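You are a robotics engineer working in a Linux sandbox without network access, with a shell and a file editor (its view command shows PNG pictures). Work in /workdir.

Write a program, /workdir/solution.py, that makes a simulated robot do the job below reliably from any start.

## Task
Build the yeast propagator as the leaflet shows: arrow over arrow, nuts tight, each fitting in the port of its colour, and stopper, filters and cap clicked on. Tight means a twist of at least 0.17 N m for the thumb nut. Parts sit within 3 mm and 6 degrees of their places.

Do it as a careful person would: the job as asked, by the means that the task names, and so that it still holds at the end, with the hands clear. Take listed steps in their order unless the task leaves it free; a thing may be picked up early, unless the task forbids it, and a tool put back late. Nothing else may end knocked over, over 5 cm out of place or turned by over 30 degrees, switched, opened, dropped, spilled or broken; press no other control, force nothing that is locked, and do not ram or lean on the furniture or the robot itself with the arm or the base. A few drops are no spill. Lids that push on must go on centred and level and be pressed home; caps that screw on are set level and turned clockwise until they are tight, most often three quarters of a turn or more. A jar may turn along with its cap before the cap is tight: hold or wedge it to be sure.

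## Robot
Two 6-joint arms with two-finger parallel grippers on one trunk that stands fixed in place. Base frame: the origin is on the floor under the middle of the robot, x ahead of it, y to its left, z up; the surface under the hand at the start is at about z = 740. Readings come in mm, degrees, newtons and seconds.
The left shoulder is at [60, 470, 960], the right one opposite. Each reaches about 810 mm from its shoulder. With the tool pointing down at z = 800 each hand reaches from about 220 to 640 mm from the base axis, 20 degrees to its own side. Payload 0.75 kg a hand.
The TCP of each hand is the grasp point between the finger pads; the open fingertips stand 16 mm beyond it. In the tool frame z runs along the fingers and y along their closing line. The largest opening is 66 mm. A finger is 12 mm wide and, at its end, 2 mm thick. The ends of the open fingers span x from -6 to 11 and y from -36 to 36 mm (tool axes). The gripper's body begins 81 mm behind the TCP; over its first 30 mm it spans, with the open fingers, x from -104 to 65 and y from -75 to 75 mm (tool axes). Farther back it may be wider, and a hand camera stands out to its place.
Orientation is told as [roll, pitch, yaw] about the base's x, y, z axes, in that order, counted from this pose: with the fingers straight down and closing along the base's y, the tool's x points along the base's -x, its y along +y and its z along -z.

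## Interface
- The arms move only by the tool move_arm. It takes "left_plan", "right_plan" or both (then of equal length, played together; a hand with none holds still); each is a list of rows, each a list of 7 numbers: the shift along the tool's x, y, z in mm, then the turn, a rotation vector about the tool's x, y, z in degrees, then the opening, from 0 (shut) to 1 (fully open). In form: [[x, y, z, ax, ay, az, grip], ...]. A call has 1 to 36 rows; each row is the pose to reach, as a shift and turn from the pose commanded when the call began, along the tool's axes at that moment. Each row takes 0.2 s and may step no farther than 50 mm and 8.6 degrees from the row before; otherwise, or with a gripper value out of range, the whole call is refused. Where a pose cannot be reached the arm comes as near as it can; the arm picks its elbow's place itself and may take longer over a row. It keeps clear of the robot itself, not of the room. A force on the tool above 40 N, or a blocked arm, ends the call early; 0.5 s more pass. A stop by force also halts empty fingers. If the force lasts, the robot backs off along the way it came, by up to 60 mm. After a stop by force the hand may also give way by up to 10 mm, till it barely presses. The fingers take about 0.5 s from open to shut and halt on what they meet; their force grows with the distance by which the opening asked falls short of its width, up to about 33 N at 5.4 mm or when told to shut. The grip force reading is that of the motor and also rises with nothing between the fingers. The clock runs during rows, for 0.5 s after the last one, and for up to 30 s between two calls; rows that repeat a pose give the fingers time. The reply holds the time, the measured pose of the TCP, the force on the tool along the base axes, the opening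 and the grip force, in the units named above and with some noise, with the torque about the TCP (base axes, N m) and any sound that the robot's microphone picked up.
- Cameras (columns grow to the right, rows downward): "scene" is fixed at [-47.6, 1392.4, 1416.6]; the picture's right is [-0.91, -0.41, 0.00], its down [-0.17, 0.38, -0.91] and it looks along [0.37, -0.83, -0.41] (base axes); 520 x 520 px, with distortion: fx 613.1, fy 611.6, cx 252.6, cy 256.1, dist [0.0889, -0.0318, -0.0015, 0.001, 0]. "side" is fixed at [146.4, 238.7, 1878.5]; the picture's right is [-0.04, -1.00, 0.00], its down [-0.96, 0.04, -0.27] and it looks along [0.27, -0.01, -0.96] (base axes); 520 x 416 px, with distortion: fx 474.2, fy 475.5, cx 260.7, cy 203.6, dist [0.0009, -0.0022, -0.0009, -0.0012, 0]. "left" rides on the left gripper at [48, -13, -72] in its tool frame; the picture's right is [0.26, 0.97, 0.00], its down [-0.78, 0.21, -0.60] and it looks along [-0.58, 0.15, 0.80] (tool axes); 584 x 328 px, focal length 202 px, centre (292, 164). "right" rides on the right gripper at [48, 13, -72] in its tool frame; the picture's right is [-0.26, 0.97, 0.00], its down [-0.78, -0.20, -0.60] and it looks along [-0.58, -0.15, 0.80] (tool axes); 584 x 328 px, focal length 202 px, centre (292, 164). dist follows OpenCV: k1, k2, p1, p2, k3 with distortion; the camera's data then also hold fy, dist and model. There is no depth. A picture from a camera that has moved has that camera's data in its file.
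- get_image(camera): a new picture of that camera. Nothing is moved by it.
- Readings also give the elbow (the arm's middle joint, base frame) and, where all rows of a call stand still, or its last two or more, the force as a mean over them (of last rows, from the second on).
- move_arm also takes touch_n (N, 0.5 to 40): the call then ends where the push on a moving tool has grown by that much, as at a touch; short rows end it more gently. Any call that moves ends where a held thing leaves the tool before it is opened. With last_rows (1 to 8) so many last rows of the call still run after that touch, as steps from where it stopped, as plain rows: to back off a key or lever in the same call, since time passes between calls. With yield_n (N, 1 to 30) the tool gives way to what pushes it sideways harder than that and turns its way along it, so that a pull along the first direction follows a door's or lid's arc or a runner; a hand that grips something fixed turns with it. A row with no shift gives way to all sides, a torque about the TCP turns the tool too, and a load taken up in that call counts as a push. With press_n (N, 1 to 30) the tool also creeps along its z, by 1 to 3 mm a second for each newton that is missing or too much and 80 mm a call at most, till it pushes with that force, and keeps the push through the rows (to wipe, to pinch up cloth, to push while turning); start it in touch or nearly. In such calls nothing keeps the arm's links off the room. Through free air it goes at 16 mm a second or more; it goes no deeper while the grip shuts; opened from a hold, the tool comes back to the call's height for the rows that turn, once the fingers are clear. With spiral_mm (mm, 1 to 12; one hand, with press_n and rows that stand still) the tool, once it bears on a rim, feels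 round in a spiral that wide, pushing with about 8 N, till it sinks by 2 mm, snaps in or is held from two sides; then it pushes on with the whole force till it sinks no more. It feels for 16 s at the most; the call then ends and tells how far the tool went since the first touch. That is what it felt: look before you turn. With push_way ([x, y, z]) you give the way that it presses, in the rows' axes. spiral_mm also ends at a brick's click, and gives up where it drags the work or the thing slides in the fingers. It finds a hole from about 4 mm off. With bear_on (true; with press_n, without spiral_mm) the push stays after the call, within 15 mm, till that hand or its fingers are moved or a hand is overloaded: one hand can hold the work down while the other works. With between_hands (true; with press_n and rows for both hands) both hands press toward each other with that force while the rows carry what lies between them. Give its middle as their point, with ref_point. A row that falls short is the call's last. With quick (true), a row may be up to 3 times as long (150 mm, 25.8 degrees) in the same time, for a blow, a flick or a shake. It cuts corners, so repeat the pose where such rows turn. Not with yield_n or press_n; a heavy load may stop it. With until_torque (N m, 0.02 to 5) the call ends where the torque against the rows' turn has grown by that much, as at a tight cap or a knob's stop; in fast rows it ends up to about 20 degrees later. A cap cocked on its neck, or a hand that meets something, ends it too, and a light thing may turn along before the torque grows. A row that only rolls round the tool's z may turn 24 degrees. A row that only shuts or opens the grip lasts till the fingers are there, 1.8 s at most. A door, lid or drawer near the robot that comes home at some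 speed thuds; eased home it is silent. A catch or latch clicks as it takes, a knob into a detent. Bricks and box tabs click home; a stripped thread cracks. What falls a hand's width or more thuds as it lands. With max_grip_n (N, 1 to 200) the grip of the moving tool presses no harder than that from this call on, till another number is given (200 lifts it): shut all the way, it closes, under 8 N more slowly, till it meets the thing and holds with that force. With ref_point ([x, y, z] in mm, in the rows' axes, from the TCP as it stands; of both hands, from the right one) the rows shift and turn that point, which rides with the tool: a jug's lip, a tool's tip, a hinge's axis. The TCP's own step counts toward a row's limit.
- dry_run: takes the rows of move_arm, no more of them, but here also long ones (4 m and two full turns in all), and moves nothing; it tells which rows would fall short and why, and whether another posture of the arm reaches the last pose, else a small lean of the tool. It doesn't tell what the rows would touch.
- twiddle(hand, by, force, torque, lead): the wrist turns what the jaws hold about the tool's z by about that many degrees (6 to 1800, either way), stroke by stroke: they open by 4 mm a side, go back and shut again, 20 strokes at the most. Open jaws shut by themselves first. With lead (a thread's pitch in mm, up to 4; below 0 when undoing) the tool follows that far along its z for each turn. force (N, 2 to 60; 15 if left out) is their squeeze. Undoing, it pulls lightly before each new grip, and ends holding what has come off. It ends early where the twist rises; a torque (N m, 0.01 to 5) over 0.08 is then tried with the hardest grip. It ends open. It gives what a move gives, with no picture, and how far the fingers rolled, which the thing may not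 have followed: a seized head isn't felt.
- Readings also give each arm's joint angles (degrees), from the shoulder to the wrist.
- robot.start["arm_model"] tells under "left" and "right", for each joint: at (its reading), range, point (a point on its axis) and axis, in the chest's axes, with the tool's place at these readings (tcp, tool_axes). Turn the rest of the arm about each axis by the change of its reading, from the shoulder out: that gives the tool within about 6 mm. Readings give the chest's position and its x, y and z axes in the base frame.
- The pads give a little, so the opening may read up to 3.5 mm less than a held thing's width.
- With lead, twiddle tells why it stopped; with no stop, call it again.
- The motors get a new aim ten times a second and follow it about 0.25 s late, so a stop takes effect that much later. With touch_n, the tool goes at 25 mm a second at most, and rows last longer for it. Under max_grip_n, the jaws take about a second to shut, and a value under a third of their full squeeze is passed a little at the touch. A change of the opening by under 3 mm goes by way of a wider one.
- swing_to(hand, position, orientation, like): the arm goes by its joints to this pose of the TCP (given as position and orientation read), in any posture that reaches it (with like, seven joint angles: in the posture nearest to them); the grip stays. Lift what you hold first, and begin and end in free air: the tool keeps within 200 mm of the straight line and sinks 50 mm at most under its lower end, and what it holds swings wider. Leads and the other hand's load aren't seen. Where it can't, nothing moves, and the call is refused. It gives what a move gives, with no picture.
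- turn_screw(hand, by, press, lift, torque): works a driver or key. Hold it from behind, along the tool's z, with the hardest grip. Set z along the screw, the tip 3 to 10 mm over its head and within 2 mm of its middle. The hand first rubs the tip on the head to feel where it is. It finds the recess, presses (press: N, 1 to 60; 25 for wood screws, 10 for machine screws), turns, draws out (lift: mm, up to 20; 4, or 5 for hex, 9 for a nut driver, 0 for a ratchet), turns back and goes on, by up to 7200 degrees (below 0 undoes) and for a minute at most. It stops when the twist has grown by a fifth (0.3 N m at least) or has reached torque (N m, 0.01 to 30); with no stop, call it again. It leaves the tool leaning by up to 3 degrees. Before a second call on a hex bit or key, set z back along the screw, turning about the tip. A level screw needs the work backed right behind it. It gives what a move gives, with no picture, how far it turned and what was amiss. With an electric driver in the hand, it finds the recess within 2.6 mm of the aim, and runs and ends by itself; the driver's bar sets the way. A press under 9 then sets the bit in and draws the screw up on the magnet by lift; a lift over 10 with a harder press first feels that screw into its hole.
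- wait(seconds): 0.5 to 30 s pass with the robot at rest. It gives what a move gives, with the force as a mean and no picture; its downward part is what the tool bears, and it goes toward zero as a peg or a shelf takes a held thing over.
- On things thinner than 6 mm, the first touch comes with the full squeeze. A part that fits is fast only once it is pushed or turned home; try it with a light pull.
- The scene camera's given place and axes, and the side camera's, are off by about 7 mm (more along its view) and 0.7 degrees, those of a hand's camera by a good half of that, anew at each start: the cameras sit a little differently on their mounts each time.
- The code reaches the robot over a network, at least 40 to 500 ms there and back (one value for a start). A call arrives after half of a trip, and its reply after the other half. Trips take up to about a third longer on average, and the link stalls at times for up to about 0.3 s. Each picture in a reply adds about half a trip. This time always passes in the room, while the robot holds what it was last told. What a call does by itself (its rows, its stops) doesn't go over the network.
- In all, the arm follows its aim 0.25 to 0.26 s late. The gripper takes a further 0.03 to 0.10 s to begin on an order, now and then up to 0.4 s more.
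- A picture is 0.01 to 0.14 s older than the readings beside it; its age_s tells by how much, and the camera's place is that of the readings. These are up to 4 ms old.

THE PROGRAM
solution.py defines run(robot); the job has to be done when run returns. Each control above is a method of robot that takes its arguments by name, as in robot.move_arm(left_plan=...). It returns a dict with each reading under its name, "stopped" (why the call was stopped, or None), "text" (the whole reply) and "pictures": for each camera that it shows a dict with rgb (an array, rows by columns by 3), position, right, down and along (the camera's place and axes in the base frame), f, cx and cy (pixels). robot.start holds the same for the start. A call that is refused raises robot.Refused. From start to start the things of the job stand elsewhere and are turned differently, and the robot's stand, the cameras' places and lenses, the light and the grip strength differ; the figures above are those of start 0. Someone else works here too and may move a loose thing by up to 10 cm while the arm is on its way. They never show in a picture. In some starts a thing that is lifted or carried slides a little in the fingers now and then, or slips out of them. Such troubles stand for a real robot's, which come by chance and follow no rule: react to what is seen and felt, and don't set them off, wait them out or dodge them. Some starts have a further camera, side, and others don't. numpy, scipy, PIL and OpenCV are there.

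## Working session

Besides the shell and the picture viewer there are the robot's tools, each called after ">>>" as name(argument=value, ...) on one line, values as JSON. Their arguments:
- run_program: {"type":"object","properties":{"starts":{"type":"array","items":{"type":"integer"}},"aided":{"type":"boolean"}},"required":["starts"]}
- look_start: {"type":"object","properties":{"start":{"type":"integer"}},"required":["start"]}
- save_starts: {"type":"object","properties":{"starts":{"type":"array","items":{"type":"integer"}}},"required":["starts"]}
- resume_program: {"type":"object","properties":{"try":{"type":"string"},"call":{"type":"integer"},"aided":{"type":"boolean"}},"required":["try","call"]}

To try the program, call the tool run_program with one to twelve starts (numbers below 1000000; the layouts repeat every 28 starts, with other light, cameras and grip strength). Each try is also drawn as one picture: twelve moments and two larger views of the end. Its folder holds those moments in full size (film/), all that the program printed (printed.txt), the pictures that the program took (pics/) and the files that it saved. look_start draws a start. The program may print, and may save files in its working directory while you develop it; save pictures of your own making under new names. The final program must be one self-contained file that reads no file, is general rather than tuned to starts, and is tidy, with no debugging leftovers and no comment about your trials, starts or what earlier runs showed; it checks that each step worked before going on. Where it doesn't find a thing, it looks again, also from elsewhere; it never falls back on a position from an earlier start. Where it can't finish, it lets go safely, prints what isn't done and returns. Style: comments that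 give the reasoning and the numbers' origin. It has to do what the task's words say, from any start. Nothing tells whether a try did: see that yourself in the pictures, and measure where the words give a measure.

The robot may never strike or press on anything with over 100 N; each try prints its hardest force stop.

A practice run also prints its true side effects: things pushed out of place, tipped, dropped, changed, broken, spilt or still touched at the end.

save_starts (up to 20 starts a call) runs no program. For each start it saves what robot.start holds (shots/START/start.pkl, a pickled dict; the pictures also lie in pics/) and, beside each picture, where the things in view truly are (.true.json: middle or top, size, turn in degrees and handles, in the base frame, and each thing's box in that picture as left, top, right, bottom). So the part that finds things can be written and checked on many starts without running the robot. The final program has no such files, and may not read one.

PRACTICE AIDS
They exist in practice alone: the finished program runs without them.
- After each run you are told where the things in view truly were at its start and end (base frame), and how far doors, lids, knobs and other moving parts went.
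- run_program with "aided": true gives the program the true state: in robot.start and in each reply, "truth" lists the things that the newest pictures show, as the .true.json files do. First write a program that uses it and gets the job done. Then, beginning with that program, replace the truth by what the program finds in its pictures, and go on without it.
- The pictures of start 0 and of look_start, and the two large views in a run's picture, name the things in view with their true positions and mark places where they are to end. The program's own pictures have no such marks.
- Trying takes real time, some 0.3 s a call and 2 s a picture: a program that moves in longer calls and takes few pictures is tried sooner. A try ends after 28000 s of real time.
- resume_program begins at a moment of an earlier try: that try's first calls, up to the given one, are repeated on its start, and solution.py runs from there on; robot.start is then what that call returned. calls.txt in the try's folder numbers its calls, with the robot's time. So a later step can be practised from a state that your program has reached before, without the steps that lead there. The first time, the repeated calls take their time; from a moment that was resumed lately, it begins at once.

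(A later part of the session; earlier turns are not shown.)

```bash
cd /workdir && cat src/f_arm.py src/g_rig.py
```

```text
# ---------------------------------------------------------------------------- moving an arm

def eased(count):
    """Shares of a way, up to 1, whose steps are shorter at both ends."""
    shares = np.linspace(0, 1, count + 1)[1:]
    return shares - 0.3 * np.sin(2 * np.pi * shares) / (2 * np.pi)


class Arm(Limb):
    """Moves the true tool. Every joint stays off its command by its sag and its friction, so the
    commands are worked out joint by joint, and the errors that remain are learnt."""
    STIFFNESS = np.array([43, 265, 227, 78, 37, 10.4]) * RAD    # N m a degree
    RUN_UP = np.array([0.8, 0.9, 0.9, 2, 2, 2])                 # a few times each joint's friction

    def __init__(self, rig, side):
        super().__init__(rig.world, side, rig.robot.start)
        self.rig = rig
        self.command = self.reading(rig.robot.start)
        self.opening = OPEN
        self.learnt = self.unloaded = np.zeros((2, 6))
        self.held = None

    @property
    def pose(self):
        return self.tool.pose

    def azimuth(self, point):
        return bearing(point - self.shoulder)

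    def solve(self, T, roll=0.0):
        """The readings at which the true tool has the pose T, and the reach that is left over."""
        q, spare = backward(inverse(self.base.pose) @ T @ inverse(self.tool.local), roll)
        return q - self.chain.offsets, spare

    def place(self, q):
        """The true tool's pose at readings q."""
        return self.base.pose @ forward(q + self.chain.offsets)[0] @ self.tool.local

    def nearby(self, T):
        """The readings for a pose in the wrist's present posture."""
        return self.solve(T, self.chain.q[3])[0]

    def reaches(self, T, spare=8):
        q, left = self.solve(T)
        return left > spare and (q > LOWEST).all() and (q < HIGHEST).all()

    def lag(self, q, way):
        """Reading less command, for joints that last rose (way 1), fell (-1) or shall rest (0)."""
        T, _, points = forward(q)
        out = polar(1 / 300, q[0])
        elbow = 0.62 * (points[3] - points[2]) @ out + 0.3 * (T[:3, 3] - points[3]) @ out
        shoulder = points[2] @ out + elbow      # both in proportion to gravity's torque
        rising = self.learnt[0] + (-0.17, 0.03 + 0.15 * shoulder, 0.15 * elbow, -0.22, -0.17, -0.1)
        falling = self.learnt[1] + (0.17, 0.45 + 1.15 * shoulder, 1.5 * elbow, 0.22, 0.17, 0.15)
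        return (rising + falling) / 2 + way * (rising - falling) / 2

    def strain(self, q, wrench, point):
        """By how much the commands must lead for a force (N) and torque (N m) at a point."""
        _, axes, points = forward(q + self.chain.offsets)
        levers = (point - carry(self.base.pose, points)) / 1000
        return (axes * (np.cross(levers, wrench[:3]) + wrench[3:])).sum(1) / self.STIFFNESS

    def call(self, name, **arguments):
        reply = self.rig.call(name, **arguments)
        if reply['stopped'] or 'out of reach' in reply['text']:
            self.command = self.reading(reply)      # the robot has dropped the rest of the call
            raise Trouble(f"the {self.side} arm was stopped: {reply['stopped'] or 'out of reach'}")
        return reply

    def learn(self, q, runs, rate):
        """Learns the lag of the joints that have just run some way, from how they miss q."""
        miss = self.chain.q - q
        miss *= rate / max(1, abs(miss).max())
        self.learnt = (self.learnt + miss * np.array([runs > 0.6, runs < -0.6])).clip(-2, 2)

    def hop(self, q, rate=0.0):
        """Goes by the joints to the readings q, which ends twice as precisely as rows do. A joint
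        with less than its friction to go would jump too far, so it is left resting."""
        runs = q - self.chain.q
        command = q - self.lag(q, np.sign(runs) * (abs(runs) > 0.25))
        former, self.command = self.command, shifted(forward(command)[0], self.shoulder)
        angles = Rotation.from_matrix((self.command @ DOWN)[:3, :3]).as_euler('xyz', degrees=True)
        try:
            self.call('swing_to', hand=self.side, position=self.command[:3, 3].tolist(),
                      orientation=angles.tolist(), like=(np.insert(q, 2, 0) * self.signs).tolist())
        except self.rig.robot.Refused:      # it is, close to the other hand
            self.command = former
            self.follow([self.place(q - runs * (1 - s)) for s in eased(5)])
        else:
            self.learn(q, runs, rate)

    def play(self, commands, **options):
        """Sends commands (joint angles) as rows, within the limits of a row and of a call."""
        poses, former, pace = [], self.command, 3 if options.get('quick') else 1
        for q in commands:
            goal = shifted(forward(q)[0], self.shoulder)
            step = inverse(former) @ goal
            count = int(max(norm(step[:3, 3]) / 48, norm(turn_of(step)) / 8.2) / pace) + 1
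            poses += [former @ pose(step[:3, 3] * k / count, turn_of(step) * k / count) for k in range(1, count + 1)]
            former = goal
        while poses:
            rows, back = [], inverse(self.command)
            while poses and len(rows) < 36 and norm(turn_of(back @ poses[0])) < 170:
                self.command = poses.pop(0)
                step = back @ self.command
                rows.append([*step[:3, 3].tolist(), *turn_of(step).tolist(), float(min(self.opening / OPEN, 1))])
            reply = self.call('move_arm', **{self.side + '_plan': rows}, **options)
        return reply

    def readings(self, path):
        """The readings along a path that begins near the tool."""
        q = self.chain.q
        return [q := self.solve(T, q[3] + self.chain.offsets[3])[0] for T in path]

    def follow(self, path, learn=True, rest=1, **options):
        """Takes the tool through the poses of a path, a row each."""
        commands, former, last_way, runs = [], self.chain.q, None, np.zeros(6)
        for q in self.readings(path):
            way = np.sign(q - former) * (abs(q - former) > 0.03)
            if last_way is None:    # first takes up the friction, so that all joints set off together
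                commands.append(former - self.lag(former, way))
            elif not way.any():
                way = last_way
            commands.append(q - self.lag(q, way))
            runs = np.where(runs * way < 0, 0, runs) + q - former
            former, last_way = q, way
        reply = self.play(commands + commands[-1:] * rest, **options)
        if norm((self.pose - path[-1])[:3, 3]) > 30:
            raise Trouble(f'the {self.side} arm fell short of its goal')
        self.learn(q, runs, 0.25 * learn)
        log('follow', self.side, path[-1][:3, 3], 'off', (self.pose - path[-1])[:3, 3], 'way', np.sign(runs).astype(int), 'miss', self.chain.q - q, 'F', reply[self.side + '_wrist_force'])  # DEBUG
        return reply

    def fly(self, path):
        """Follows a path in free air. Rows can get stuck where the wrist is straight, so there it hops."""
        readings = self.readings(path)
        bends = np.array([q[4] for q in [self.chain.q] + readings])
        straight = (bends[:-1] * bends[1:] < 0) | (np.minimum(abs(bends[:-1]), abs(bends[1:])) < 5)
        for hops, stretch in itertools.groupby(range(len(path)), straight.__getitem__):
            if hops:
                for k in stretch:
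                    self.hop(readings[k])
            else:
                self.follow([path[k] for k in stretch], rest=2)

    def line(self, start, goal, step=45.0):
        """Poses from start to goal, about step apart and closer at the ends. They turn with the
        waist, so that the arm reaches all of them if it reaches both ends."""
        waists = [self.azimuth(T[:3, 3]) for T in (start, goal)]
        a, b = (spin(Z, -w) @ shifted(T, -self.shoulder) for w, T in zip(waists, (start, goal)))
        turn = turn_of(inverse(a) @ b)
        length = max(norm(goal[:3, 3] - start[:3, 3]), 6 * norm(turn_of(inverse(start) @ goal)))
        shares = eased(int(1.3 * length / step) + 1)
        return [shifted(spin(Z, waists[0] + s * (waists[1] - waists[0]))
                        @ placed(a @ pose(turn=s * turn), a[:3, 3] + s * (b - a)[:3, 3]), self.shoulder) for s in shares]

    def arc(self, start, goal, step=45.0):
        """Like line, but with all joints turning evenly, which is safe where the wrist is straight."""
        a = self.nearby(start)
        b = self.solve(goal, 0.3 * a[3])[0]     # the wrist flips only if that unwinds the forearm a good deal
        count = int(1.3 * max(norm(goal[:3, 3] - start[:3, 3]), 4 * abs(b - a).max()) / step) + 1
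        return [self.place(a + s * (b - a)) for s in eased(count)]

    def move(self, goal, step=45.0, **options):
        return self.follow(self.line(self.pose, goal, step), **options)

    @property
    def foot(self):
        """The point that leads on the way down, in the tool's axes."""
        return self.held.local[:3, 3] if self.held else 10 * Z

    def come_down(self, goal):
        """Reaches a pose from about 15 mm above it. Every joint gets a run-up, so that all of them
        slide to the end with a known lag; their ways are chosen to keep the foot in line."""
        q = self.nearby(goal)
        _, axes, points = forward(q + self.chain.offsets)
        shifts = np.cross(axes, carry(goal, self.foot) - carry(self.base.pose, points)) * RAD
        # A degree of turn counts like a millimetre sideways, and the height matters less.
        effect, wanted = np.hstack([shifts * (1, 1, 0.4), axes]).T, np.array([0, 0, -15 * 0.4, 0, 0, 0])
        options = []
        for way in np.array(list(itertools.product((1, -1), repeat=6))):
            more, miss = nnls(effect * way, wanted - effect @ (way * self.RUN_UP))
            options.append((miss, way * (self.RUN_UP + more)))
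        runs = min(options, key=lambda option: option[0])[1]
        self.hop(q - runs, 0.3)
        self.hop(q, 0.65)
        log('down', self.side, 'off', (self.pose - goal)[:3, 3], turn_of(self.pose @ inverse(goal)), 'F', self.rig.reply[self.side + '_wrist_force'], 'run', runs, (runs @ shifts).round(1), (runs @ axes).round(1))  # DEBUG

    def settle(self, goal, across, along):
        """Comes down to a pose until the foot is there within so many mm."""
        for leeway in (1, 1, 1.3, 1.6, 2, 2.5):
            self.come_down(goal)
            off = carry(self.pose, self.foot) - carry(goal, self.foot)
            if norm(off[:2]) < across * leeway and abs(off[2]) < along * leeway:
                return
        raise Trouble(f'the {self.side} hand does not get to its place')

    def press(self, force, point):
        """Pushes down at a point from where the tool is, with a force (N) that grows row by row."""
        q = self.chain.q
        lead = self.strain(q, np.array([0, 0, -force, 0, 0, 0]), point)
        shares = np.linspace(0, 1, int(force / 3) + 2).tolist() + [1]
        reply = self.play([q - self.lag(q, np.sign(lead)) + share * lead for share in shares])
        log('press', force, 'dq', self.chain.q - q, 'F', reply[self.side + '_wrist_force'], 'at', self.pose[:3, 3])  # DEBUG
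        return reply

    def grip(self, opening, rest=3, **options):
        """Sets the opening (mm) while the joints rest in the middle of their friction."""
        self.opening, self.learnt = opening, self.unloaded      # the load is about to change
        q = self.chain.q
        return self.play([q - self.lag(q, 0)] * rest, **options)

    def snap(self):
        return self.view(self.rig.robot.get_image(camera=self.side)['pictures'][self.side])


# ---------------------------------------------------------------------------- the table

# The rack's slots: part, shape, colour of its head, height of that colour, length under the head.
RACKED = (('acidity probe', PROBE, 'red', 123, 95), ('oxygen probe', PROBE, 'blue', 123, 95),
          ('temperature probe', PROBE, 'green', 123, 95), ('air pipe', PIPE, None, 0, 98),
          ('sample pipe', PIPE, 'yellow', 119, 98), ('condenser', CONDENSER, 'purple', 155, 22))
# In the order in which they are looked for: the large and plain ones first.
LOOSE = (('head plate', PLATE), ('stand', STAND), ('gasket', GASKET), ('rack', RACK), ('baffle cage', CAGE),
         ('vessel', VESSEL), ('nut 1', NUT), ('nut 2', NUT), ('nut 3', NUT), ('exhaust filter', EXHAUST_FILTER),
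         ('cap', CAP), ('stopper', STOPPER), ('air filter', AIR_FILTER), ('impeller 1', IMPELLER), ('impeller 2', IMPELLER))
# Poses for the first look round: x, y, z, heading, tilt. They turn every joint, to show its offset.
SURVEY = dict(
    left=((330, 330, 1060, 0, 0), (330, 300, 1100, -30, -15), (290, 600, 1050, 10, 0), (440, 520, 1020, 0, 0),
          (400, 420, 1010, 70, 0), (420, 330, 1020, -80, 0), (420, 280, 1020, 25, 20), (440, 180, 1030, 0, 10),
          (400, 60, 1010, -50, 15), (300, 100, 1010, -20, 0)),
    right=((300, -300, 1030, 10, 0), (430, -250, 1010, 0, 10), (520, -150, 1010, 15, 20), (420, -80, 1010, -10, 15),
           (380, -180, 1000, 100, 0), (330, 0, 1000, 70, 15), (380, -100, 1000, -40, 0), (290, -120, 1040, 20, 0),
           (320, -200, 1100, 45, -15)))
PARKED = dict(left=hand((290, 520, 1080), 10), right=hand((290, -330, 1080), 30))


class Rig:
    """Both arms and the parts on the table: finding them, and moving among them."""

    def __init__(self, robot):
        self.robot, self.world = robot, World()
        self.left, self.right = Arm(self, 'left'), Arm(self, 'right')
        self.both = self.left, self.right
        self.reply, self.clicks = robot.start, 0
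        self.parts = {}
        for name, shape in LOOSE:
            self.parts[name] = Thing(self.world, name, shape, None, np.eye(4), spread())
        for slot, (name, shape, _, _, length) in enumerate(RACKED):
            self.parts[name] = Thing(self.world, name, shape, self.parts['rack'],
                                     pose((slot * SLOT_PITCH, 0, RACK_TOP - length)), spread(0.3, 0, 0.3, 0))
        self.stand = self.parts['stand']
        self.slots = {thing: [(thing.parent, thing.local)] for thing in self.riders(self.parts['rack'])}

    def call(self, name, **arguments):
        self.reply = getattr(self.robot, name)(**arguments)
        self.clicks += any(sound in self.reply['text'] for sound in ('click', 'snap'))
        self.note()
        return self.reply

    def note(self):
        for arm in self.world.arms:
            arm.note(self.reply)

    def look(self, arms, *wary):
        """Takes pictures and learns from them. Gives the share of the first wary thing's edges
        that match."""
        views = [arm.snap() for arm in arms]
        keep(self, (views, wary))  # DEBUG
        shares = study(views, wary)
        log('look', ''.join(a.side[0] for a in arms), ' '.join(f'{t.name}:{s:.2f}' for t, s in shares.items() if t in wary or s < .4))  # DEBUG
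        if self.stand in wary and len(arms) == 2 and shares.get(self.stand, 1) < 0.75 * MATCH:
            self.lose(self.stand)
            raise Trouble('the stand is not where it was')
        return shares.get(wary[0], 0.0)

    def riders(self, thing):
        """All parts that sit on a thing."""
        return [r for t in self.parts.values() if t.parent is thing for r in [t] + self.riders(t)]

    def locate(self, plan, thing, near=None):
        if thing.shape is RACK:
            heads = [(slot, colour, height) for slot, (name, _, colour, height, _) in enumerate(RACKED)
                     if colour and self.parts[name].parent is thing]
            looks = [ring(colour, height, 0, 6, 1 / len(heads), at=(slot * SLOT_PITCH, 0)) for slot, colour, height in heads]
            looks += [ring('grey', RACK_TOP, 0, 10, 0.02, at=((slot + 0.5) * SLOT_PITCH, 0)) for slot in range(5)]
        elif not (looks := LOOKS.get(thing.shape)):
            return False
        found = plan.locate(thing, looks, self.riders(thing), near)
        if found:
            thing.play = spread(0, 3 * any(r[5].any() for r in looks), 4, 0)
        return found

    def survey(self):
        """Looks all over the table, calibrates the arms and finds the parts."""
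        views = []
        for arm in (self.right, self.left):
            arm.hop(arm.solve(PARKED[arm.side])[0])
        for arm in (self.left, self.right):
            for x, y, z, heading, tilt in SURVEY[arm.side]:
                arm.move(hand((x, y, z), heading, tilt), rest=2)
                views.append(arm.snap())
            arm.move(PARKED[arm.side])
        keep(self, views)  # DEBUG
        self.calibrate(views)

    def calibrate(self, views):
        for arm in self.world.arms:
            own = [view for view in views if view.arm is arm]
            balance(arm, own)
            find_fingers(arm, own)
        agree(self.world, views)
        rough = self.world.cov.copy()
        plan = Plan(views)
        for name, _ in LOOSE:
            self.locate(plan, self.parts[name])
        # Now that all edges are paired, everything is learnt once more from all of them together.
        self.world.cov = rough
        for thing in self.world.things:
            thing.doubt(thing.play / 4)
        for view in views:
            view.recall()
            study([view])
        self.note()

    def lose(self, thing):
        """Strikes a thing off the known ones. Its pose remains as the place to search round."""
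        gone = [thing] + self.riders(thing)
        self.world.things = [t for t in self.world.things if t not in gone]
        thing.attach(None, spread())

    def scan(self, arm, poses):
        """Takes pictures from the poses, or from as far above them as it takes to keep clear."""
        views, points = [], self.obstacles(arm)
        self.park(self.other(arm))
        for T in poses:
            options = (self.raised(arm, T, height) for height in np.arange(T[2, 3], 1250, 30))
            free = (T for T in options if arm.reaches(T) and self.clearance(arm, T, OPEN, points, arm.held) > 35)
            for T in itertools.islice(free, 1):
                self.travel(arm, T)
                views.append(arm.snap())
                study(views[-1:])
        return views

    def search(self, thing, seats=()):
        """Looks for a lost thing round its last place, if it had one, and then all over the table.
        seats are the places on other things, as parent and pose, that it may have dropped into."""
        last, views = thing.pose[:3, 3], []
        if last.any():
            arm = self.left if last[1] > 120 else self.right
            headings = arm.azimuth(last) + np.array([-60, 0, 60])
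            views = self.scan(arm, [hand(last * (1, 1, 0) - polar(50, h, -1000), h) for h in headings])
            keep(self, views)  # DEBUG
        plan = Plan(views)
        seats = [(parent, seat) for parent, seat in seats if norm((parent.pose @ seat)[:2, 3] - last[:2]) < 25]
        found = views and (any(plan.confirm(thing, *seat) for seat in seats) or self.locate(plan, thing, last))
        self.note()
        if not found:
            for arm in self.both:
                views += self.scan(arm, [hand(p[:3], *p[3:]) for p in SURVEY[arm.side]])
            keep(self, views)  # DEBUG
            found = self.locate(Plan(views), thing)
            self.note()
        if not found:
            raise Trouble(f'the {thing.name} is nowhere to be seen')

    # ------------------------------------------------------------------------ keeping clear

    def other(self, arm):
        return self.left if arm is self.right else self.right

    @staticmethod
    def hull(arm):
        """Points on an arm's gripper."""
        solids = arm.gripper(arm.pose, arm.width) + [(LENS, arm.pose)]
        return np.vstack([carry(T, shape.skin) for shape, T in solids])

    def obstacles(self, arm, skip=()):
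        """Points on everything that the arm's gripper and load must not touch."""
        things = [t for t in self.world.things if t is not arm.held and t not in skip]
        return np.vstack([carry(t.pose, t.shape.skin) for t in things] + [self.hull(self.other(arm))])

    @staticmethod
    def clearance(arm, T, width, points, load=None):
        """The least gap between the gripper at pose T, with a load, and the points or the table."""
        solids = arm.gripper(T, width) + [(LENS, T)] + ([(load.shape, T @ load.local)] if load else [])
        least = min(50.0, *((shape.skin @ T[2, :3]).min() + T[2, 3] - TABLE for shape in (PALM, LENS)))
        for shape, P in solids:
            near = points[norm(points - carry(P, shape.middle), axis=1) < shape.size + least]
            least = min(least, shape.gaps(carry(inverse(P), near)).min(initial=least))
        return least

    def travel(self, arm, goal):
        """Goes to a pose, rising on the way as far as it takes to clear everything."""
        other = self.other(arm)
        if not other.held and self.clearance(arm, goal, OPEN, self.hull(other)) < 30:
            self.park(other)
        start, points = arm.pose, self.obstacles(arm)
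        gap = functools.partial(self.clearance, arm, width=max(arm.width, arm.opening), points=points, load=arm.held)
        needed = min(20, gap(start) - 2, gap(goal) - 2)
        best = None
        for height in [0, *np.arange(min(start[2, 3], goal[2, 3]) + 30, 1200, 30)]:
            up, over = (self.raised(arm, T, height) if T[2, 3] < height else T for T in (start, goal))
            if not all(arm.reaches(T) for T in (up, over) if T[2, 3] == height):
                break
            least = min(map(gap, arm.line(start, up, 25) + arm.arc(up, over, 25) + arm.line(over, goal, 25)))
            if best is None or least > best[0]:
                best = least, up, over
            if least >= needed:
                break
        least, up, over = best
        log('travel', arm.side, height, round(needed), round(least))  # DEBUG
        if least < min(needed, 3) - 3:
            raise Trouble(f'the {arm.side} arm finds no free way')
        arm.fly(arm.line(start, up) + arm.arc(up, over) + [over] + arm.line(over, goal))
        if arm.held is None and least > 8:
            arm.unloaded = (arm.unloaded + arm.learnt) / 2

    def park(self, arm):
        if norm((arm.pose - PARKED[arm.side])[:3, 3]) > 30:
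            self.travel(arm, PARKED[arm.side])

    @staticmethod
    def raised(arm, T, height):
        """The pose at another height, drawn in towards the shoulder until the arm reaches it."""
        T = placed(T, (*T[:2, 3], height))
        for _ in range(40):
            if arm.reaches(T):
                break
            T = shifted(T, polar(-5, arm.azimuth(T[:3, 3])))
        return T
```

```bash
cd /workdir && cat src/h_hands.py
```

```text
# ---------------------------------------------------------------------------- handling parts

class Hold:
    """A way to hold an upright part: at a height on its axis, or on its rim at a radius, with the
    fingertips reaching depth beyond that point. width is the part's thickness there."""

    def __init__(self, height, depth, width, tilts, radius=0.0, rolling=False):
        self.height, self.depth, self.width, self.tilts, self.radius = height, depth, width, tilts, radius
        self.opening = width + 12
        # On the pads' middle line, or for rolling on the axis of the last joint.
        self.point = np.array([0 if rolling else 3.5 - 0.07 * depth, 0, 16 - depth])

    def tool(self, heading, tilt, side=1):
        """The tool's pose in the part's axes."""
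        return hand(self.height * Z, heading, tilt) @ pose(side * self.radius * Y - self.point)


STEEP = (0, 10, 18, 25, 32)
FLAT = (40, 48)     # reach under the head plate, but are too flat to press a part home
HOLDS = {
    VESSEL: Hold(102, 18, 7, (0, 10), radius=65.5), CAGE: Hold(66, 16, 8, (0, 8, 15)),
    IMPELLER: Hold(23, 6.5, 18, (0, 8, 15)), GASKET: Hold(9, 6, 12, (0, 10), radius=63),
    PLATE: Hold(20, 10, 28, STEEP), NUT: Hold(17, 8, 25, STEEP), STOPPER: Hold(20, 6, 17.2, STEEP),
    EXHAUST_FILTER: Hold(21, 8, 38, STEEP), AIR_FILTER: Hold(21, 8, 30, STEEP), CAP: Hold(13, 7, 16.4, STEEP),
    PROBE: Hold(115, 11, 17.8, STEEP[1:]), PIPE: Hold(112, 9, 17.8, STEEP[1:]), CONDENSER: Hold(62, 12, 26.4, STEEP[1:])}
# For a handover the right hand holds a fitting's head low from the side, and the left takes the rest.
GIVING = {PROBE: Hold(106, 6, 17.8, (75, 71)), PIPE: Hold(107.5, 5, 17.8, (73, 70)), CONDENSER: Hold(34, 10, 26.4, (72, 65))}
TAKING = {PROBE: Hold(120, 6, 17.8, (28,)), PIPE: Hold(128, 4, 8, (28,)), CONDENSER: Hold(62, 12, 26.4, (28,))}


class Hands(Rig):
    """Picks parts up and puts them down, guided by the cameras."""

    def cost(self, arm, T, lift, width, points):
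        """How awkward it is to come down to a tool pose from lift above it."""
        top = shifted(T, lift * Z)
        if not (arm.reaches(T) and arm.reaches(top)):
            return np.inf
        gap = min(self.clearance(arm, shifted(T, h * Z), width, points) for h in (0, 25))
        (q, spare), (q_top, _) = arm.solve(T), arm.solve(top)
        # A straight elbow or wrist makes the arm imprecise.
        return (abs(wrap(heading_of(T) - arm.azimuth(T[:3, 3]))) / 40 + max(0, 9 - gap) ** 2 / 6
                + max(0, 45 - spare) ** 2 / 140 + max(0, 20 - min(abs(q[4]), abs(q_top[4]))) / 3)

    def choose(self, arm, thing, hold, lift, seat=None, drop=0, more_tilts=()):
        """The best tool pose in the part's axes for lifting it, and for bringing it down to a seat."""
        points = self.obstacles(arm, skip=[thing])
        headings = np.arange(-180, 180, 10)
        period = PERIODS.get(thing.shape, 10)
        options = []
        for tilt, side in itertools.product(hold.tilts + more_tilts, (1, -1) if hold.radius else (1,)):
            tools = [hold.tool(heading, tilt, side) for heading in headings]
            costs = np.array([self.cost(arm, thing.pose @ T, lift, hold.opening, points) for T in tools])
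            if seat is not None and np.isfinite(costs).any():
                there = np.array([self.cost(arm, seat @ T, drop, hold.width + 8, points) for T in tools])
                costs += np.min([np.roll(there, k // 10) for k in range(0, 360, period)], 0)
            penalty = abs(tilt - hold.tilts[0]) / 10
            options.append((costs.min() + penalty, tools[costs.argmin()]))
            if min(o[0] for o in options) < penalty + 1:
                break
        log('choose', arm.side, thing.name, [o[0] for o in options])  # DEBUG
        return min(options, key=lambda o: o[0])

    def close(self, arm, thing, hold):
        """Shuts the fingers, and hangs the part on the tool if they have met it."""
        arm.grip(0, rest=4)
        log('closed', arm.side, thing.name, arm.width, self.reply[arm.side + '_grasp_force'], 'at', carry(inverse(arm.pose) @ thing.pose, hold.height * Z) - hold.point)  # DEBUG
        if not hold.width - 4.5 < arm.width < hold.width + 1.5:
            raise Trouble(f'the fingers closed to {arm.width} mm on the {thing.name}')
        # The pads turn the part's axis square to their closing line and centre it between them.
        local = inverse(arm.pose) @ thing.pose
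        point = carry(local, hold.height * Z)
        local = pose(turn=X * np.arcsin(local[1, 2]) / RAD * np.sign(local[2, 2])) @ shifted(local, -point)
        point[1] = np.sign(point[1]) * hold.radius
        pads = arm.pose @ pose(hold.point)
        if thing.shape is VESSEL:   # it swings until its wall, 4 mm inside the flange, meets a fingertip
            local, point = spin(X, 10 * np.sign(point[1])) @ shifted(local, point - hold.point), hold.point
        thing.attach(arm.tool, spread(), arm.pose @ shifted(local, point))
        rim = hold.radius > 0
        thing.doubt(thing.about(pads, (2 if rim else 0.3, 1, 1 if rim else 0.3, 0.7, 0.5 if rim else 0.15, 0.7)))
        roll = np.diag(spread(yaw=5 * (thing.shape in PERIODS)))    # a round hub can roll between the pads
        thing.doubt(roll / 3)
        thing.play = np.hstack([thing.about(pads, (6 if rim else 0.5, 5, 2 if rim else 0.5, 3, 0.5, 4)), roll])
        arm.held, arm.hold, arm.firm = thing, hold, arm.width

    def take(self, arm, thing, hold, tool, lift):
        """Grips a part at a tool pose in its axes, and lifts it."""
        arm.opening = hold.opening
        for back in (45, 0):
            above = shifted(thing.pose @ tool @ pose(-back * Z), 25 * Z)
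            self.travel(arm, above if arm.reaches(above) else self.raised(arm, above, above[2, 3]))
            if self.look([arm], thing) < MATCH:
                self.lose(thing.parent if thing.parent is self.parts['rack'] else thing)
                raise Trouble(f'the {thing.name} is not where it was')
        arm.settle(thing.pose @ tool, 1.2, 1.2)
        self.close(arm, thing, hold)
        arm.move(shifted(arm.pose, lift * Z), 15)
        self.look([arm], thing)

    def hand_over(self, thing):
        """Passes a fitting from the right hand to the left. They face each other, since their bodies
        would meet in any other pose."""
        left, right, hold = self.left, self.right, TAKING[thing.shape]
        tool = inverse(thing.local)
        yaw = 90 - heading_of(tool)
        self.travel(right, pose((340, 0, TABLE + 50 + (76 if thing.shape is CONDENSER else 0)), Z * yaw) @ tool)
        right.grip(0)       # rests the joints, which would otherwise creep on for some millimetres
        self.look([right], thing)
        tool = hold.tool(heading_of(inverse(thing.local)) + 180, hold.tilts[0])
        left.opening, points = hold.opening, self.obstacles(left, skip=[thing])
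        for _ in range(6):      # leaves the right fingers room, as far as the head's length allows
            if self.clearance(left, thing.pose @ tool, hold.width, points) < 0.5:
                tool = shifted(tool, 0.5 * Z)
        for back in (50, 18):
            self.travel(left, thing.pose @ tool @ pose(-back * Z))
            self.look(self.both, thing)
        for _ in range(3):
            left.settle(thing.pose @ tool, 1.0, 0.8)
            self.look(self.both, thing)
            if norm((left.pose - thing.pose @ tool)[:3, 3]) < 1.7:
                break
        self.close(left, thing, hold)
        right.held = None
        right.grip(hold.opening + 6)
        right.move(right.pose @ pose(-50 * Z), 20)
        self.look(self.both, thing)

    def watch(self, height):
        """Points the right camera at the stand from the side, to see a height above the table."""
        arm, centre = self.right, self.stand.pose[:3, 3]
        azimuth = arm.azimuth(centre)
        for away in range(160, 330, 10):
            T = hand(centre - polar(away, azimuth) + (height + 45) * Z, azimuth + 10, 50)
            if arm.reaches(T) and self.clearance(arm, T, OPEN, self.obstacles(arm)) > 40:
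                break
        log('watch', away)  # DEBUG
        arm.opening = OPEN
        self.travel(arm, T)

    def turned_seat(self, arm, parent, seats, drop):
        """Of the poses in which the held part looks the same on one of the seats, the handiest."""
        thing, points = arm.held, self.obstacles(arm)
        seats = [seat @ spin(Z, yaw) for seat in seats for yaw in range(0, 360, PERIODS.get(thing.shape, 10))]
        costs = [self.cost(arm, parent.pose @ seat @ inverse(thing.local), drop, arm.width + 8, points) for seat in seats]
        log('seat', thing.name, min(costs))  # DEBUG
        if min(costs) == np.inf:
            raise Trouble(f'the {arm.side} hand cannot bring the {thing.name} to its place')
        return seats[np.argmin(costs)]

    @staticmethod
    def over(arm, parent, seat, height):
        """The tool's pose that holds its part at a height over a seat."""
        return parent.pose @ shifted(seat, height * Z) @ inverse(arm.held.local)

    @staticmethod
    def offset(thing, parent, seat):
        """A part's pose relative to its seat."""
        return inverse(parent.pose @ seat) @ thing.pose

    def report(self, thing, parent, seat):  # DEBUG
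        T = self.offset(thing, parent, seat); e = thing.effect(thing.pose[:3, 3]) - parent.effect(thing.pose[:3, 3])  # DEBUG
        log('OFFSET', thing.name, T[:3, 3], turn_of(T), 'sd', np.sqrt(np.diag(e @ self.world.cov @ e.T)), 'w', self.left.width)  # DEBUG

    def let_go(self, arm, parent, back):
        thing = arm.held
        arm.grip(HOLDS[thing.shape].width + 9, rest=2)
        thing.attach(parent, spread(1, 1, 1, 1))
        arm.held = None
        arm.move(shifted(arm.pose, back * Z), 15)

    def recover(self):
        """After a trouble: notes what has slipped, and lifts the hands straight up out of the way."""
        self.call('wait', seconds=0.5)
        for arm in self.both:
            if arm.held and arm.width < arm.firm - 4:
                self.lose(arm.held)
                arm.held = None
            if not arm.held and not arm.opening:
                arm.grip(min(arm.width + 12, OPEN))
            self.rise(arm)

    def rise(self, arm):
        """Lifts a hand straight up until it is well clear, but not into the other hand."""
        start, points, other, path = arm.pose, self.obstacles(arm), self.hull(self.other(arm)), []
        gap = functools.partial(self.clearance, arm, width=arm.width, load=arm.held)
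        for height in range(10, 140, 15):
            T = self.raised(arm, start, start[2, 3] + height)
            if gap(T, points=other) < min(15, gap(start, points=other) - 1):
                break
            path.append(T)
            if T[2, 3] > TABLE + 150 and gap(T, points=points) > 20:
                break
        if path:
            arm.follow(path, learn=False)

    def persist(self, action, *arguments):
        """Does an action, and after a trouble goes on from the state that it has left."""
        for troubles in itertools.count():
            try:
                if troubles:
                    self.recover()
                return action(*arguments)
            except (Trouble, self.robot.Refused) as trouble:
                log('TROUBLE', repr(trouble))  # DEBUG
                if troubles == 5:
                    raise
                print(f'{trouble}; trying again')

    def free_spot(self, thing):
        """A place on the table, clear of other things, that both hands reach."""
        points = np.vstack([carry(t.pose, t.shape.skin) for t in self.world.things if t is not thing])
        spots = np.mgrid[290:400:15, -30:170:15, TABLE:TABLE + 1].reshape(3, -1).T
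        gaps = np.array([norm(points[:, :2] - spot[:2], axis=1).min() for spot in spots])
        far = np.max([norm(spots - self.left.shoulder, axis=1), norm(spots - self.right.shoulder, axis=1) - 60], 0)
        return pose(spots[(gaps.clip(0, 65) - far / 5).argmax()])

    def set_down(self, arm):
        """Stands the held part on the table where both hands reach it. A slender one is laid flat."""
        thing, table = arm.held, Frame(World(), None, np.eye(4), spread())
        seats = [self.free_spot(thing)]
        if thing.shape in (PROBE, PIPE):
            flat = pose(footprint(thing.shape) * Z, 90 * Y) @ pose(-thing.shape.middle)
            seats = [seats[0] @ spin(Z, yaw) @ flat for yaw in range(0, 360, 30)]
        seat = self.turned_seat(arm, table, seats, 45)
        self.travel(arm, self.over(arm, table, seat, 25))
        self.look([arm], thing)
        arm.come_down(self.over(arm, table, seat, 6))
        arm.move(self.over(arm, table, seat, -1.5), 3, learn=False)
        self.let_go(arm, None, 45)
        thing.attach(None, spread(0, 1, 1, 0), placed(seat, (*thing.pose[:2, 3], seat[2, 3])))
        thing.play = spread(0, 3, 4, 0)
        self.look([arm], thing)

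    def lower(self, arm):
        """The last resort: lowers the held part until it rests on whatever is below, and lets go."""
        height = carry(arm.held.pose, arm.held.shape.skin)[:, 2].min() - TABLE
        with contextlib.suppress(Trouble):      # the stop at the touch
            arm.move(shifted(arm.pose, -height * Z), 10, learn=False, touch_n=12)
        self.let_go(arm, None, 45)
```

```bash
cd /workdir && cat src/i_job.py
```

```text
# ---------------------------------------------------------------------------- the job

class Step:
    """A part's seat on another part. mouth is the height over the seat at which the two first meet.
    At early the fingers can go no deeper, and the part slides the rest. pushes are the forces tried
    to send it home, fit is how far off the middle it may enter, top the height from which it comes."""

    def __init__(self, name, onto, at, mouth, yaw=0.0, early=0.0, pushes=(), fit=0.5, clicks=False, top=None):
        self.name, self.onto, self.seat, self.mouth = name, onto, pose(at, yaw * Z), mouth
        self.early, self.pushes, self.fit, self.clicks = early, pushes, fit, clicks
        self.drop = (top or mouth + 15) - early


# A nut slides 5.7 mm down its stud and meets the plate 6 turns (and mm) later. From there its
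# twist rises by 0.01 N m a degree. The weakest grip slips at about 0.24 N m.
FREE_TURNS, SNUG, TIGHT, AMPLY_TIGHT = 5.5, 0.08, 0.17, 0.26
BODY = (Step('vessel', 'stand', 34 * Z, 11, fit=0.7, top=135),
        Step('baffle cage', 'stand', 39 * Z, 100, yaw=45, fit=1.0),
        Step('impeller 1', 'baffle cage', 12 * Z, 66, yaw=-15, early=16),
        Step('impeller 2', 'baffle cage', 40 * Z, 38, yaw=-15),
        Step('gasket', 'stand', 131 * Z, 12, early=4, fit=0.7),
        Step('head plate', 'stand', 143.8 * Z, 16.5))
NUTS = tuple(Step(f'nut {k + 1}', 'stand', stud + 154.3 * Z, 5.7, pushes=(4,)) for k, stud in enumerate(STUDS))
SLIDES, CLICKS = dict(pushes=(5, 10), fit=0.7), dict(pushes=(8, 14, 20, 28), clicks=True)
FITTINGS = (Step('stopper', 'head plate', PORTS['black'] + 3 * Z, 11, **CLICKS),
            Step('sample pipe', 'head plate', PORTS['yellow'] - 84.5 * Z, 98, **SLIDES),
            Step('air pipe', 'head plate', PORTS['white'] - 84.5 * Z, 98, **SLIDES),
            Step('temperature probe', 'head plate', PORTS['green'] - 81.5 * Z, 95, **SLIDES),
            Step('oxygen probe', 'head plate', PORTS['blue'] - 81.5 * Z, 95, **SLIDES),
            Step('acidity probe', 'head plate', PORTS['red'] - 81.5 * Z, 95, **SLIDES),
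            Step('condenser', 'head plate', 6 * Z, 22, **SLIDES),
            Step('cap', 'sample pipe', 120 * Z, 11, **CLICKS),
            Step('air filter', 'air pipe', 120 * Z, 11, **CLICKS),
            Step('exhaust filter', 'condenser', 72.4 * Z, 11, **CLICKS))
ROLLING, SWINGING = Hold(16, 9, 25, (0,), rolling=True), Hold(17, 8, 25, (20, 30))


class Job(Hands):
    """The leaflet's steps, each with its checks."""

    def __init__(self, robot):
        super().__init__(robot)
        self.done, self.passed, self.passing = [], None, False
        self.turns = {step.name: 0.0 for step in NUTS}
        self.idle = {step.name: [] for step in NUTS}    # what the twist reads while a nut runs freely

    def relays(self, thing, lift):
        """How either hand could take a part just to pass it on: cost, tool pose, arm and hold."""
        if thing.parent is self.parts['rack']:
            return [(*self.choose(self.right, thing, GIVING[thing.shape], lift), self.right, GIVING[thing.shape])]
        hold, flat = HOLDS[thing.shape], FLAT if thing.shape.size < 40 else ()
        return [(*self.choose(arm, thing, hold, lift, self.free_spot(thing), 45, flat), arm, hold)
                for arm in self.both if thing.shape not in GIVING]

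    def fetch(self, step, aside):
        """Takes a part with the left hand so that it can go straight to its seat. If that is awkward,
        or it shall only go aside, either hand takes it in whatever way it can."""
        thing, left, right = self.parts[step.name], self.left, self.right
        hold = HOLDS[thing.shape]
        lift = RACK_TOP + 12 - thing.local[2, 3] if thing.parent is self.parts['rack'] else 45
        seat = self.parts[step.onto].pose @ shifted(step.seat, step.early * Z)
        if norm(thing.middle - right.pose[:3, 3]) < 330 or thing.middle[1] < 100:
            self.park(right)
        options = [] if aside else [(*self.choose(left, thing, hold, lift, seat, step.drop), left, hold, False)]
        if aside or options[0][0] > (20 if thing is self.passed else 8):
            self.park(left)
            options += [(*relay, True) for relay in self.relays(thing, lift)]
        cost, tool, arm, hold, passing = min(options, key=lambda option: option[0] + 4 * option[4])
        if cost > 30:       # the gripper would stand some millimetres inside another thing
            raise Trouble(f'neither hand gets at the {thing.name}')
        self.passing = passing and arm is left
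        self.take(arm, thing, hold, tool, lift)

    def pass_on(self, arm):
        thing = arm.held
        if thing.shape in GIVING:
            self.hand_over(thing)
        else:
            self.set_down(arm)
        self.passed, self.passing = thing, False

    def check_both(self, thing, parent):
        """Has both cameras measure the held part against the one that it goes onto."""
        if self.look(self.both, thing, parent, self.stand) < MATCH:
            raise Trouble(f'the {thing.name} does not show in the fingers')

    def enter(self, step, seat):
        """Brings the held part just over the mouth and dips it in. The arm stops within about half a
        millimetre, so a part may land on the rim; then it is lifted and tried a little aside."""
        def inside():
            return self.offset(thing, parent, seat)[2, 3] < step.mouth - 2

        arm, thing, parent = self.left, self.parts[step.name], self.parts[step.onto]
        self.travel(arm, self.over(arm, parent, seat, step.mouth + 25))
        self.watch(max(150, (parent.pose @ seat)[2, 3] + step.mouth + 10 - TABLE))
        self.check_both(thing, parent)
        for touches in range(20):
            if touches % 2 == 0:
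                arm.come_down(self.over(arm, parent, seat, step.mouth + 6))
                self.check_both(thing, parent)
            aim = shifted(seat, polar(0.35 * max(touches - 1, 0) ** 0.5, 137.5 * touches))     # an even spiral
            arm.settle(self.over(arm, parent, aim, step.mouth + 2.5), step.fit, 1.5)
            before = self.offset(thing, parent, seat)  # DEBUG
            arm.hop(arm.nearby(self.over(arm, parent, aim, step.mouth - 4)))
            log('PECK', thing.name, touches, (thing.pose - parent.pose @ seat)[:2, 3], self.offset(thing, parent, seat)[2, 3] - step.mouth, 'lean', lean(before), 'F', self.reply['left_wrist_force'][2])  # DEBUG
            if inside():
                self.look(self.both, thing)     # it may have slid up in the fingers instead
                if inside():
                    return
        raise Trouble(f'the {thing.name} does not enter')

    def insert(self, step):
        """Lowers the held part onto its seat, presses it home and lets go."""
        arm, thing, parent = self.left, self.parts[step.name], self.parts[step.onto]
        seat = self.turned_seat(arm, parent, [shifted(step.seat, step.early * Z)], step.drop)
        seat, clicks = shifted(seat, -step.early * Z), self.clicks
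        self.enter(step, seat)
        arm.move(self.over(arm, parent, seat, step.early or -2), 8, learn=False)
        self.report(thing, parent, seat)  # DEBUG
        for force in step.pushes:
            home = self.clicks > clicks if step.clicks else self.offset(thing, parent, seat)[2, 3] < 2
            if home and thing.shape is not NUT:
                break
            arm.press(force, thing.pose[:3, 3])
            self.report(thing, parent, seat)  # DEBUG
        self.let_go(arm, parent, 40)
        self.check_seat(thing, parent, seat)
        if step.clicks and self.clicks == clicks:
            raise Trouble(f'the {thing.name} has not clicked')
        self.done.append(step.name)

    def check_seat(self, thing, parent, seat):
        """Looks whether a part that has been let go sits in its place, from farther off if need be."""
        for play in (spread(2, 3, 2, 5), spread(6, 8, 3, 15), spread(6, 8, 3, 15)):
            thing.attach(parent, spread(0.5, 2, 1, 1.5), parent.pose @ seat)
            thing.play = play
            share = self.look(self.both, thing)
            self.report(thing, parent, seat)  # DEBUG
            off, thing.play = self.offset(thing, parent, seat), spread(1, 0, 1, 1)
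            if share > MATCH and norm(off[:3, 3]) < 3 and lean(off) < 4:
                return
            self.left.move(self.raised(self.left, self.left.pose, self.left.pose[2, 3] + 20))
        if share < MATCH:
            self.lose(thing)
        raise Trouble(f'the {thing.name} does not sit in its place')

    def mount(self, step, aside=False):
        """Gets a part onto its seat, or only aside to a free spot, from wherever it is now."""
        thing, parent = self.parts[step.name], self.parts[step.onto]
        for _ in range(8):
            lost = [t for t in (self.stand, thing.parent, thing) if isinstance(t, Thing) and t not in self.world.things]
            if step.name in self.done or aside and thing is self.passed:
                return
            if thing in lost[:1]:
                self.search(thing, [(parent, step.seat)] + self.slots.get(thing, []))
                if thing.parent is parent and not step.clicks and abs(self.offset(thing, parent, step.seat)[2, 3]) < 3:
                    self.done.append(step.name)
            elif lost:
                self.search(lost[0])
            elif thing is self.right.held:
                self.pass_on(self.right)
            elif thing is self.left.held and self.passing:
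                self.pass_on(self.left)
            elif thing is self.left.held:
                self.insert(step)
            else:
                self.fetch(step, aside)
            keep(self, step.name)  # DEBUG
        raise Trouble(f'the {thing.name} does not get to the left hand')

    def boxed_in(self):
        """Plays the job through in the mind, to see which small parts the rest would bar the way to."""
        if self.done: return []  # DEBUG
        state, steps = self.world.state(), []
        for step in BODY + NUTS + FITTINGS:
            thing, parent = self.parts[step.name], self.parts[step.onto]
            if thing.parent is None and thing.shape.size < 40 and min(way[0] for way in self.relays(thing, 45)) > 9:
                steps.append(step)
            thing.attach(parent, spread(), parent.pose @ step.seat)
        self.world.restore(state)
        return steps

    # ------------------------------------------------------------------------ the nuts

    def stroke(self, nut):
        """Tool poses, 5 degrees apart, of the widest clockwise stroke round a nut."""
        arm, points, runs = self.left, self.obstacles(self.left, skip=[nut]), []
        upright = placed(nut.parent.pose, nut.pose[:3, 3])
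        middle = arm.azimuth(nut.middle) - turn_of(upright)[2]
        for hold, span in ((ROLLING, 150), (SWINGING, 80)):
            for tilt in hold.tilts:
                tools = [upright @ hold.tool(middle - k, tilt) for k in range(-span, span + 1, 5)]
                runs += [list(run) for fits, run in itertools.groupby(
                    tools, lambda T: arm.reaches(T, 18) and self.clearance(arm, T, hold.opening, points) > 3) if fits]
        if max(map(len, runs), default=0) < 8:
            raise Trouble(f'the hand has no room to turn {nut.name}')
        return max(runs, key=len)

    def reach_nut(self, nut):
        """Brings the open fingers round a nut, to the start of a stroke. Gives the stroke."""
        arm = self.left
        arm.opening = SWINGING.opening
        self.travel(arm, shifted(self.stroke(nut)[0], 25 * Z))
        if self.look([arm], nut, self.stand) < MATCH:
            raise Trouble(f'{nut.name} does not show on its stud')
        self.report(nut, self.stand, placed(nut.local, (*nut.local[:2, 3], 149)))  # DEBUG
        tools = self.stroke(nut)
        arm.settle(tools[0], 1.0, 1.5)
        return tools

    def turn(self, path):
        """Turns the gripped nut along a path of the tool. Gives the twist that the wrist reads."""
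        arm = self.left
        torque = arm.follow(path, learn=False, rest=2, quick=True)['left_wrist_torque']
        # Only the part about the tool's own axis is free of the large joints' friction.
        return np.dot(torque, arm.pose[:3, 2]) / arm.pose[2, 2]

    def run_down(self, step):
        """Spins a nut down its stud until it is half a turn short of the plate."""
        arm, nut = self.left, self.parts[step.name]
        self.park(self.right)
        tools, height = self.reach_nut(nut), nut.local[2, 3]
        skip = 4 if len(tools) > 40 else 3
        log('stroke', nut.name, len(tools) * 5, lean(tools[0]))  # DEBUG
        while (count := min(len(tools) - 1, round((FREE_TURNS - self.turns[nut.name]) * 72))) > 0:
            picks = np.linspace(0, count, count // skip + 2).round().astype(int)
            sunk = height - nut.local[2, 3]
            arm.grip(0)
            self.turns[nut.name] += count / 72
            nut.local = shifted(nut.local, -count / 72 * Z)
            # The hand aims 1.5 mm low, since the thread only takes under a light push.
            self.idle[nut.name].append(self.turn([shifted(tools[k], -(sunk + k / 72 + 1.5) * Z) for k in picks[1:]]))
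            arm.grip(SWINGING.opening, rest=2)
            if count == len(tools) - 1:
                arm.follow([shifted(tools[k], -(sunk + count / 72) * Z) for k in picks[-2::-1]], learn=False, quick=True)
        log('idle', np.array(self.idle[nut.name]))  # DEBUG
        arm.move(shifted(arm.pose, 25 * Z), 15)

    def tighten(self, step, wanted):
        """Turns a nut, a little at a time, until it resists with the wanted twist or the fingers keep
        slipping beyond the twist that counts as tight. Gives the angle that this took."""
        arm, nut = self.left, self.parts[step.name]
        tools, idle = self.reach_nut(nut), np.median(self.idle[nut.name])
        twists, pace = [], 3 if wanted < TIGHT else 2
        while True:
            arm.grip(0, rest=4)
            start = arm.pose - tools[0]
            for k in range(pace, len(tools), pace):
                twists.append(self.turn([tools[k]]) - idle)
                # A stroke's first reading is spoilt by the joints' friction, which has just changed sides.
                held = k > pace and (twists[-1] > wanted or sum(twist > TIGHT for twist in twists[-8:]) >= 4)
                # Slipping fingers roll along the nut, and would drag the stand with them.
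                if held or norm((arm.pose - tools[k] - start)[:2, 3]) > 3.5:
                    break
            arm.grip(SWINGING.opening, rest=2)
            if held or len(twists) * pace * 5 > 2500:
                break
            arm.follow(tools[k::-3] + tools[:1], learn=False, quick=True)
        log('TIGHTEN', nut.name, wanted, np.round(100 * np.array(twists)).astype(int))  # DEBUG
        arm.move(shifted(arm.pose, 25 * Z), 15)
        if not held:
            raise Trouble(f'{nut.name} does not get tight')
        return len(twists) * pace * 5

    def fasten(self):
        """Puts the nuts on and tightens them by turns, since one alone would lever the plate up."""
        for step in NUTS:
            self.persist(self.mount, step)
            if self.turns[step.name] < FREE_TURNS - 0.01:
                self.persist(self.run_down, step)
                keep(self, 'run down')  # DEBUG
        for wanted in (SNUG, AMPLY_TIGHT):
            for step in NUTS:
                self.persist(self.tighten, step, wanted)
        # One nut may take the load off another, so it goes round until none of them gives any more.
        for _ in range(3):
            if max([self.persist(self.tighten, step, AMPLY_TIGHT) for step in NUTS]) <= 70:
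                self.done.append('tightening')
                keep(self, 'tight')  # DEBUG
                return
        raise Trouble('the nuts do not stay tight')

    def build(self):
        for name, _ in LOOSE:
            if name not in self.done and self.parts[name] not in self.world.things:
                self.persist(self.search, self.parts[name])
        for step in self.boxed_in():
            self.persist(self.mount, step, True)
        for step in BODY:
            self.persist(self.mount, step)
        hidden = [self.parts[step.name] for step in BODY[1:4]]      # under the plate from now on
        self.world.things = [t for t in self.world.things if t not in hidden]
        if 'tightening' not in self.done:
            self.fasten()
        for step in FITTINGS:
            self.persist(self.mount, step)
        self.park(self.right)
        self.park(self.left)

    def give_up(self, trouble):
        """Puts down what the hands hold, takes them out of the way and tells what is left to do."""
        for arm, action in itertools.product(self.both, (self.set_down, self.lower, self.park)):
            try:
                if arm.held or action == self.park:
                    self.persist(action, arm)
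            except (Trouble, self.robot.Refused) as further:
                print(f'While clearing up: {further}')
        steps = [step.name for step in BODY + NUTS] + ['tightening'] + [step.name for step in FITTINGS]
        print(f'Stopped, since {trouble}. Not done:', ', '.join(name for name in steps if name not in self.done))


def run(robot):
    job = Job(robot)
    try:
        job.persist(job.survey)
        keep(job, 'survey')  # DEBUG
        job.build()
        print('The propagator is built.')
    except (Trouble, robot.Refused) as trouble:
        job.give_up(trouble)
```

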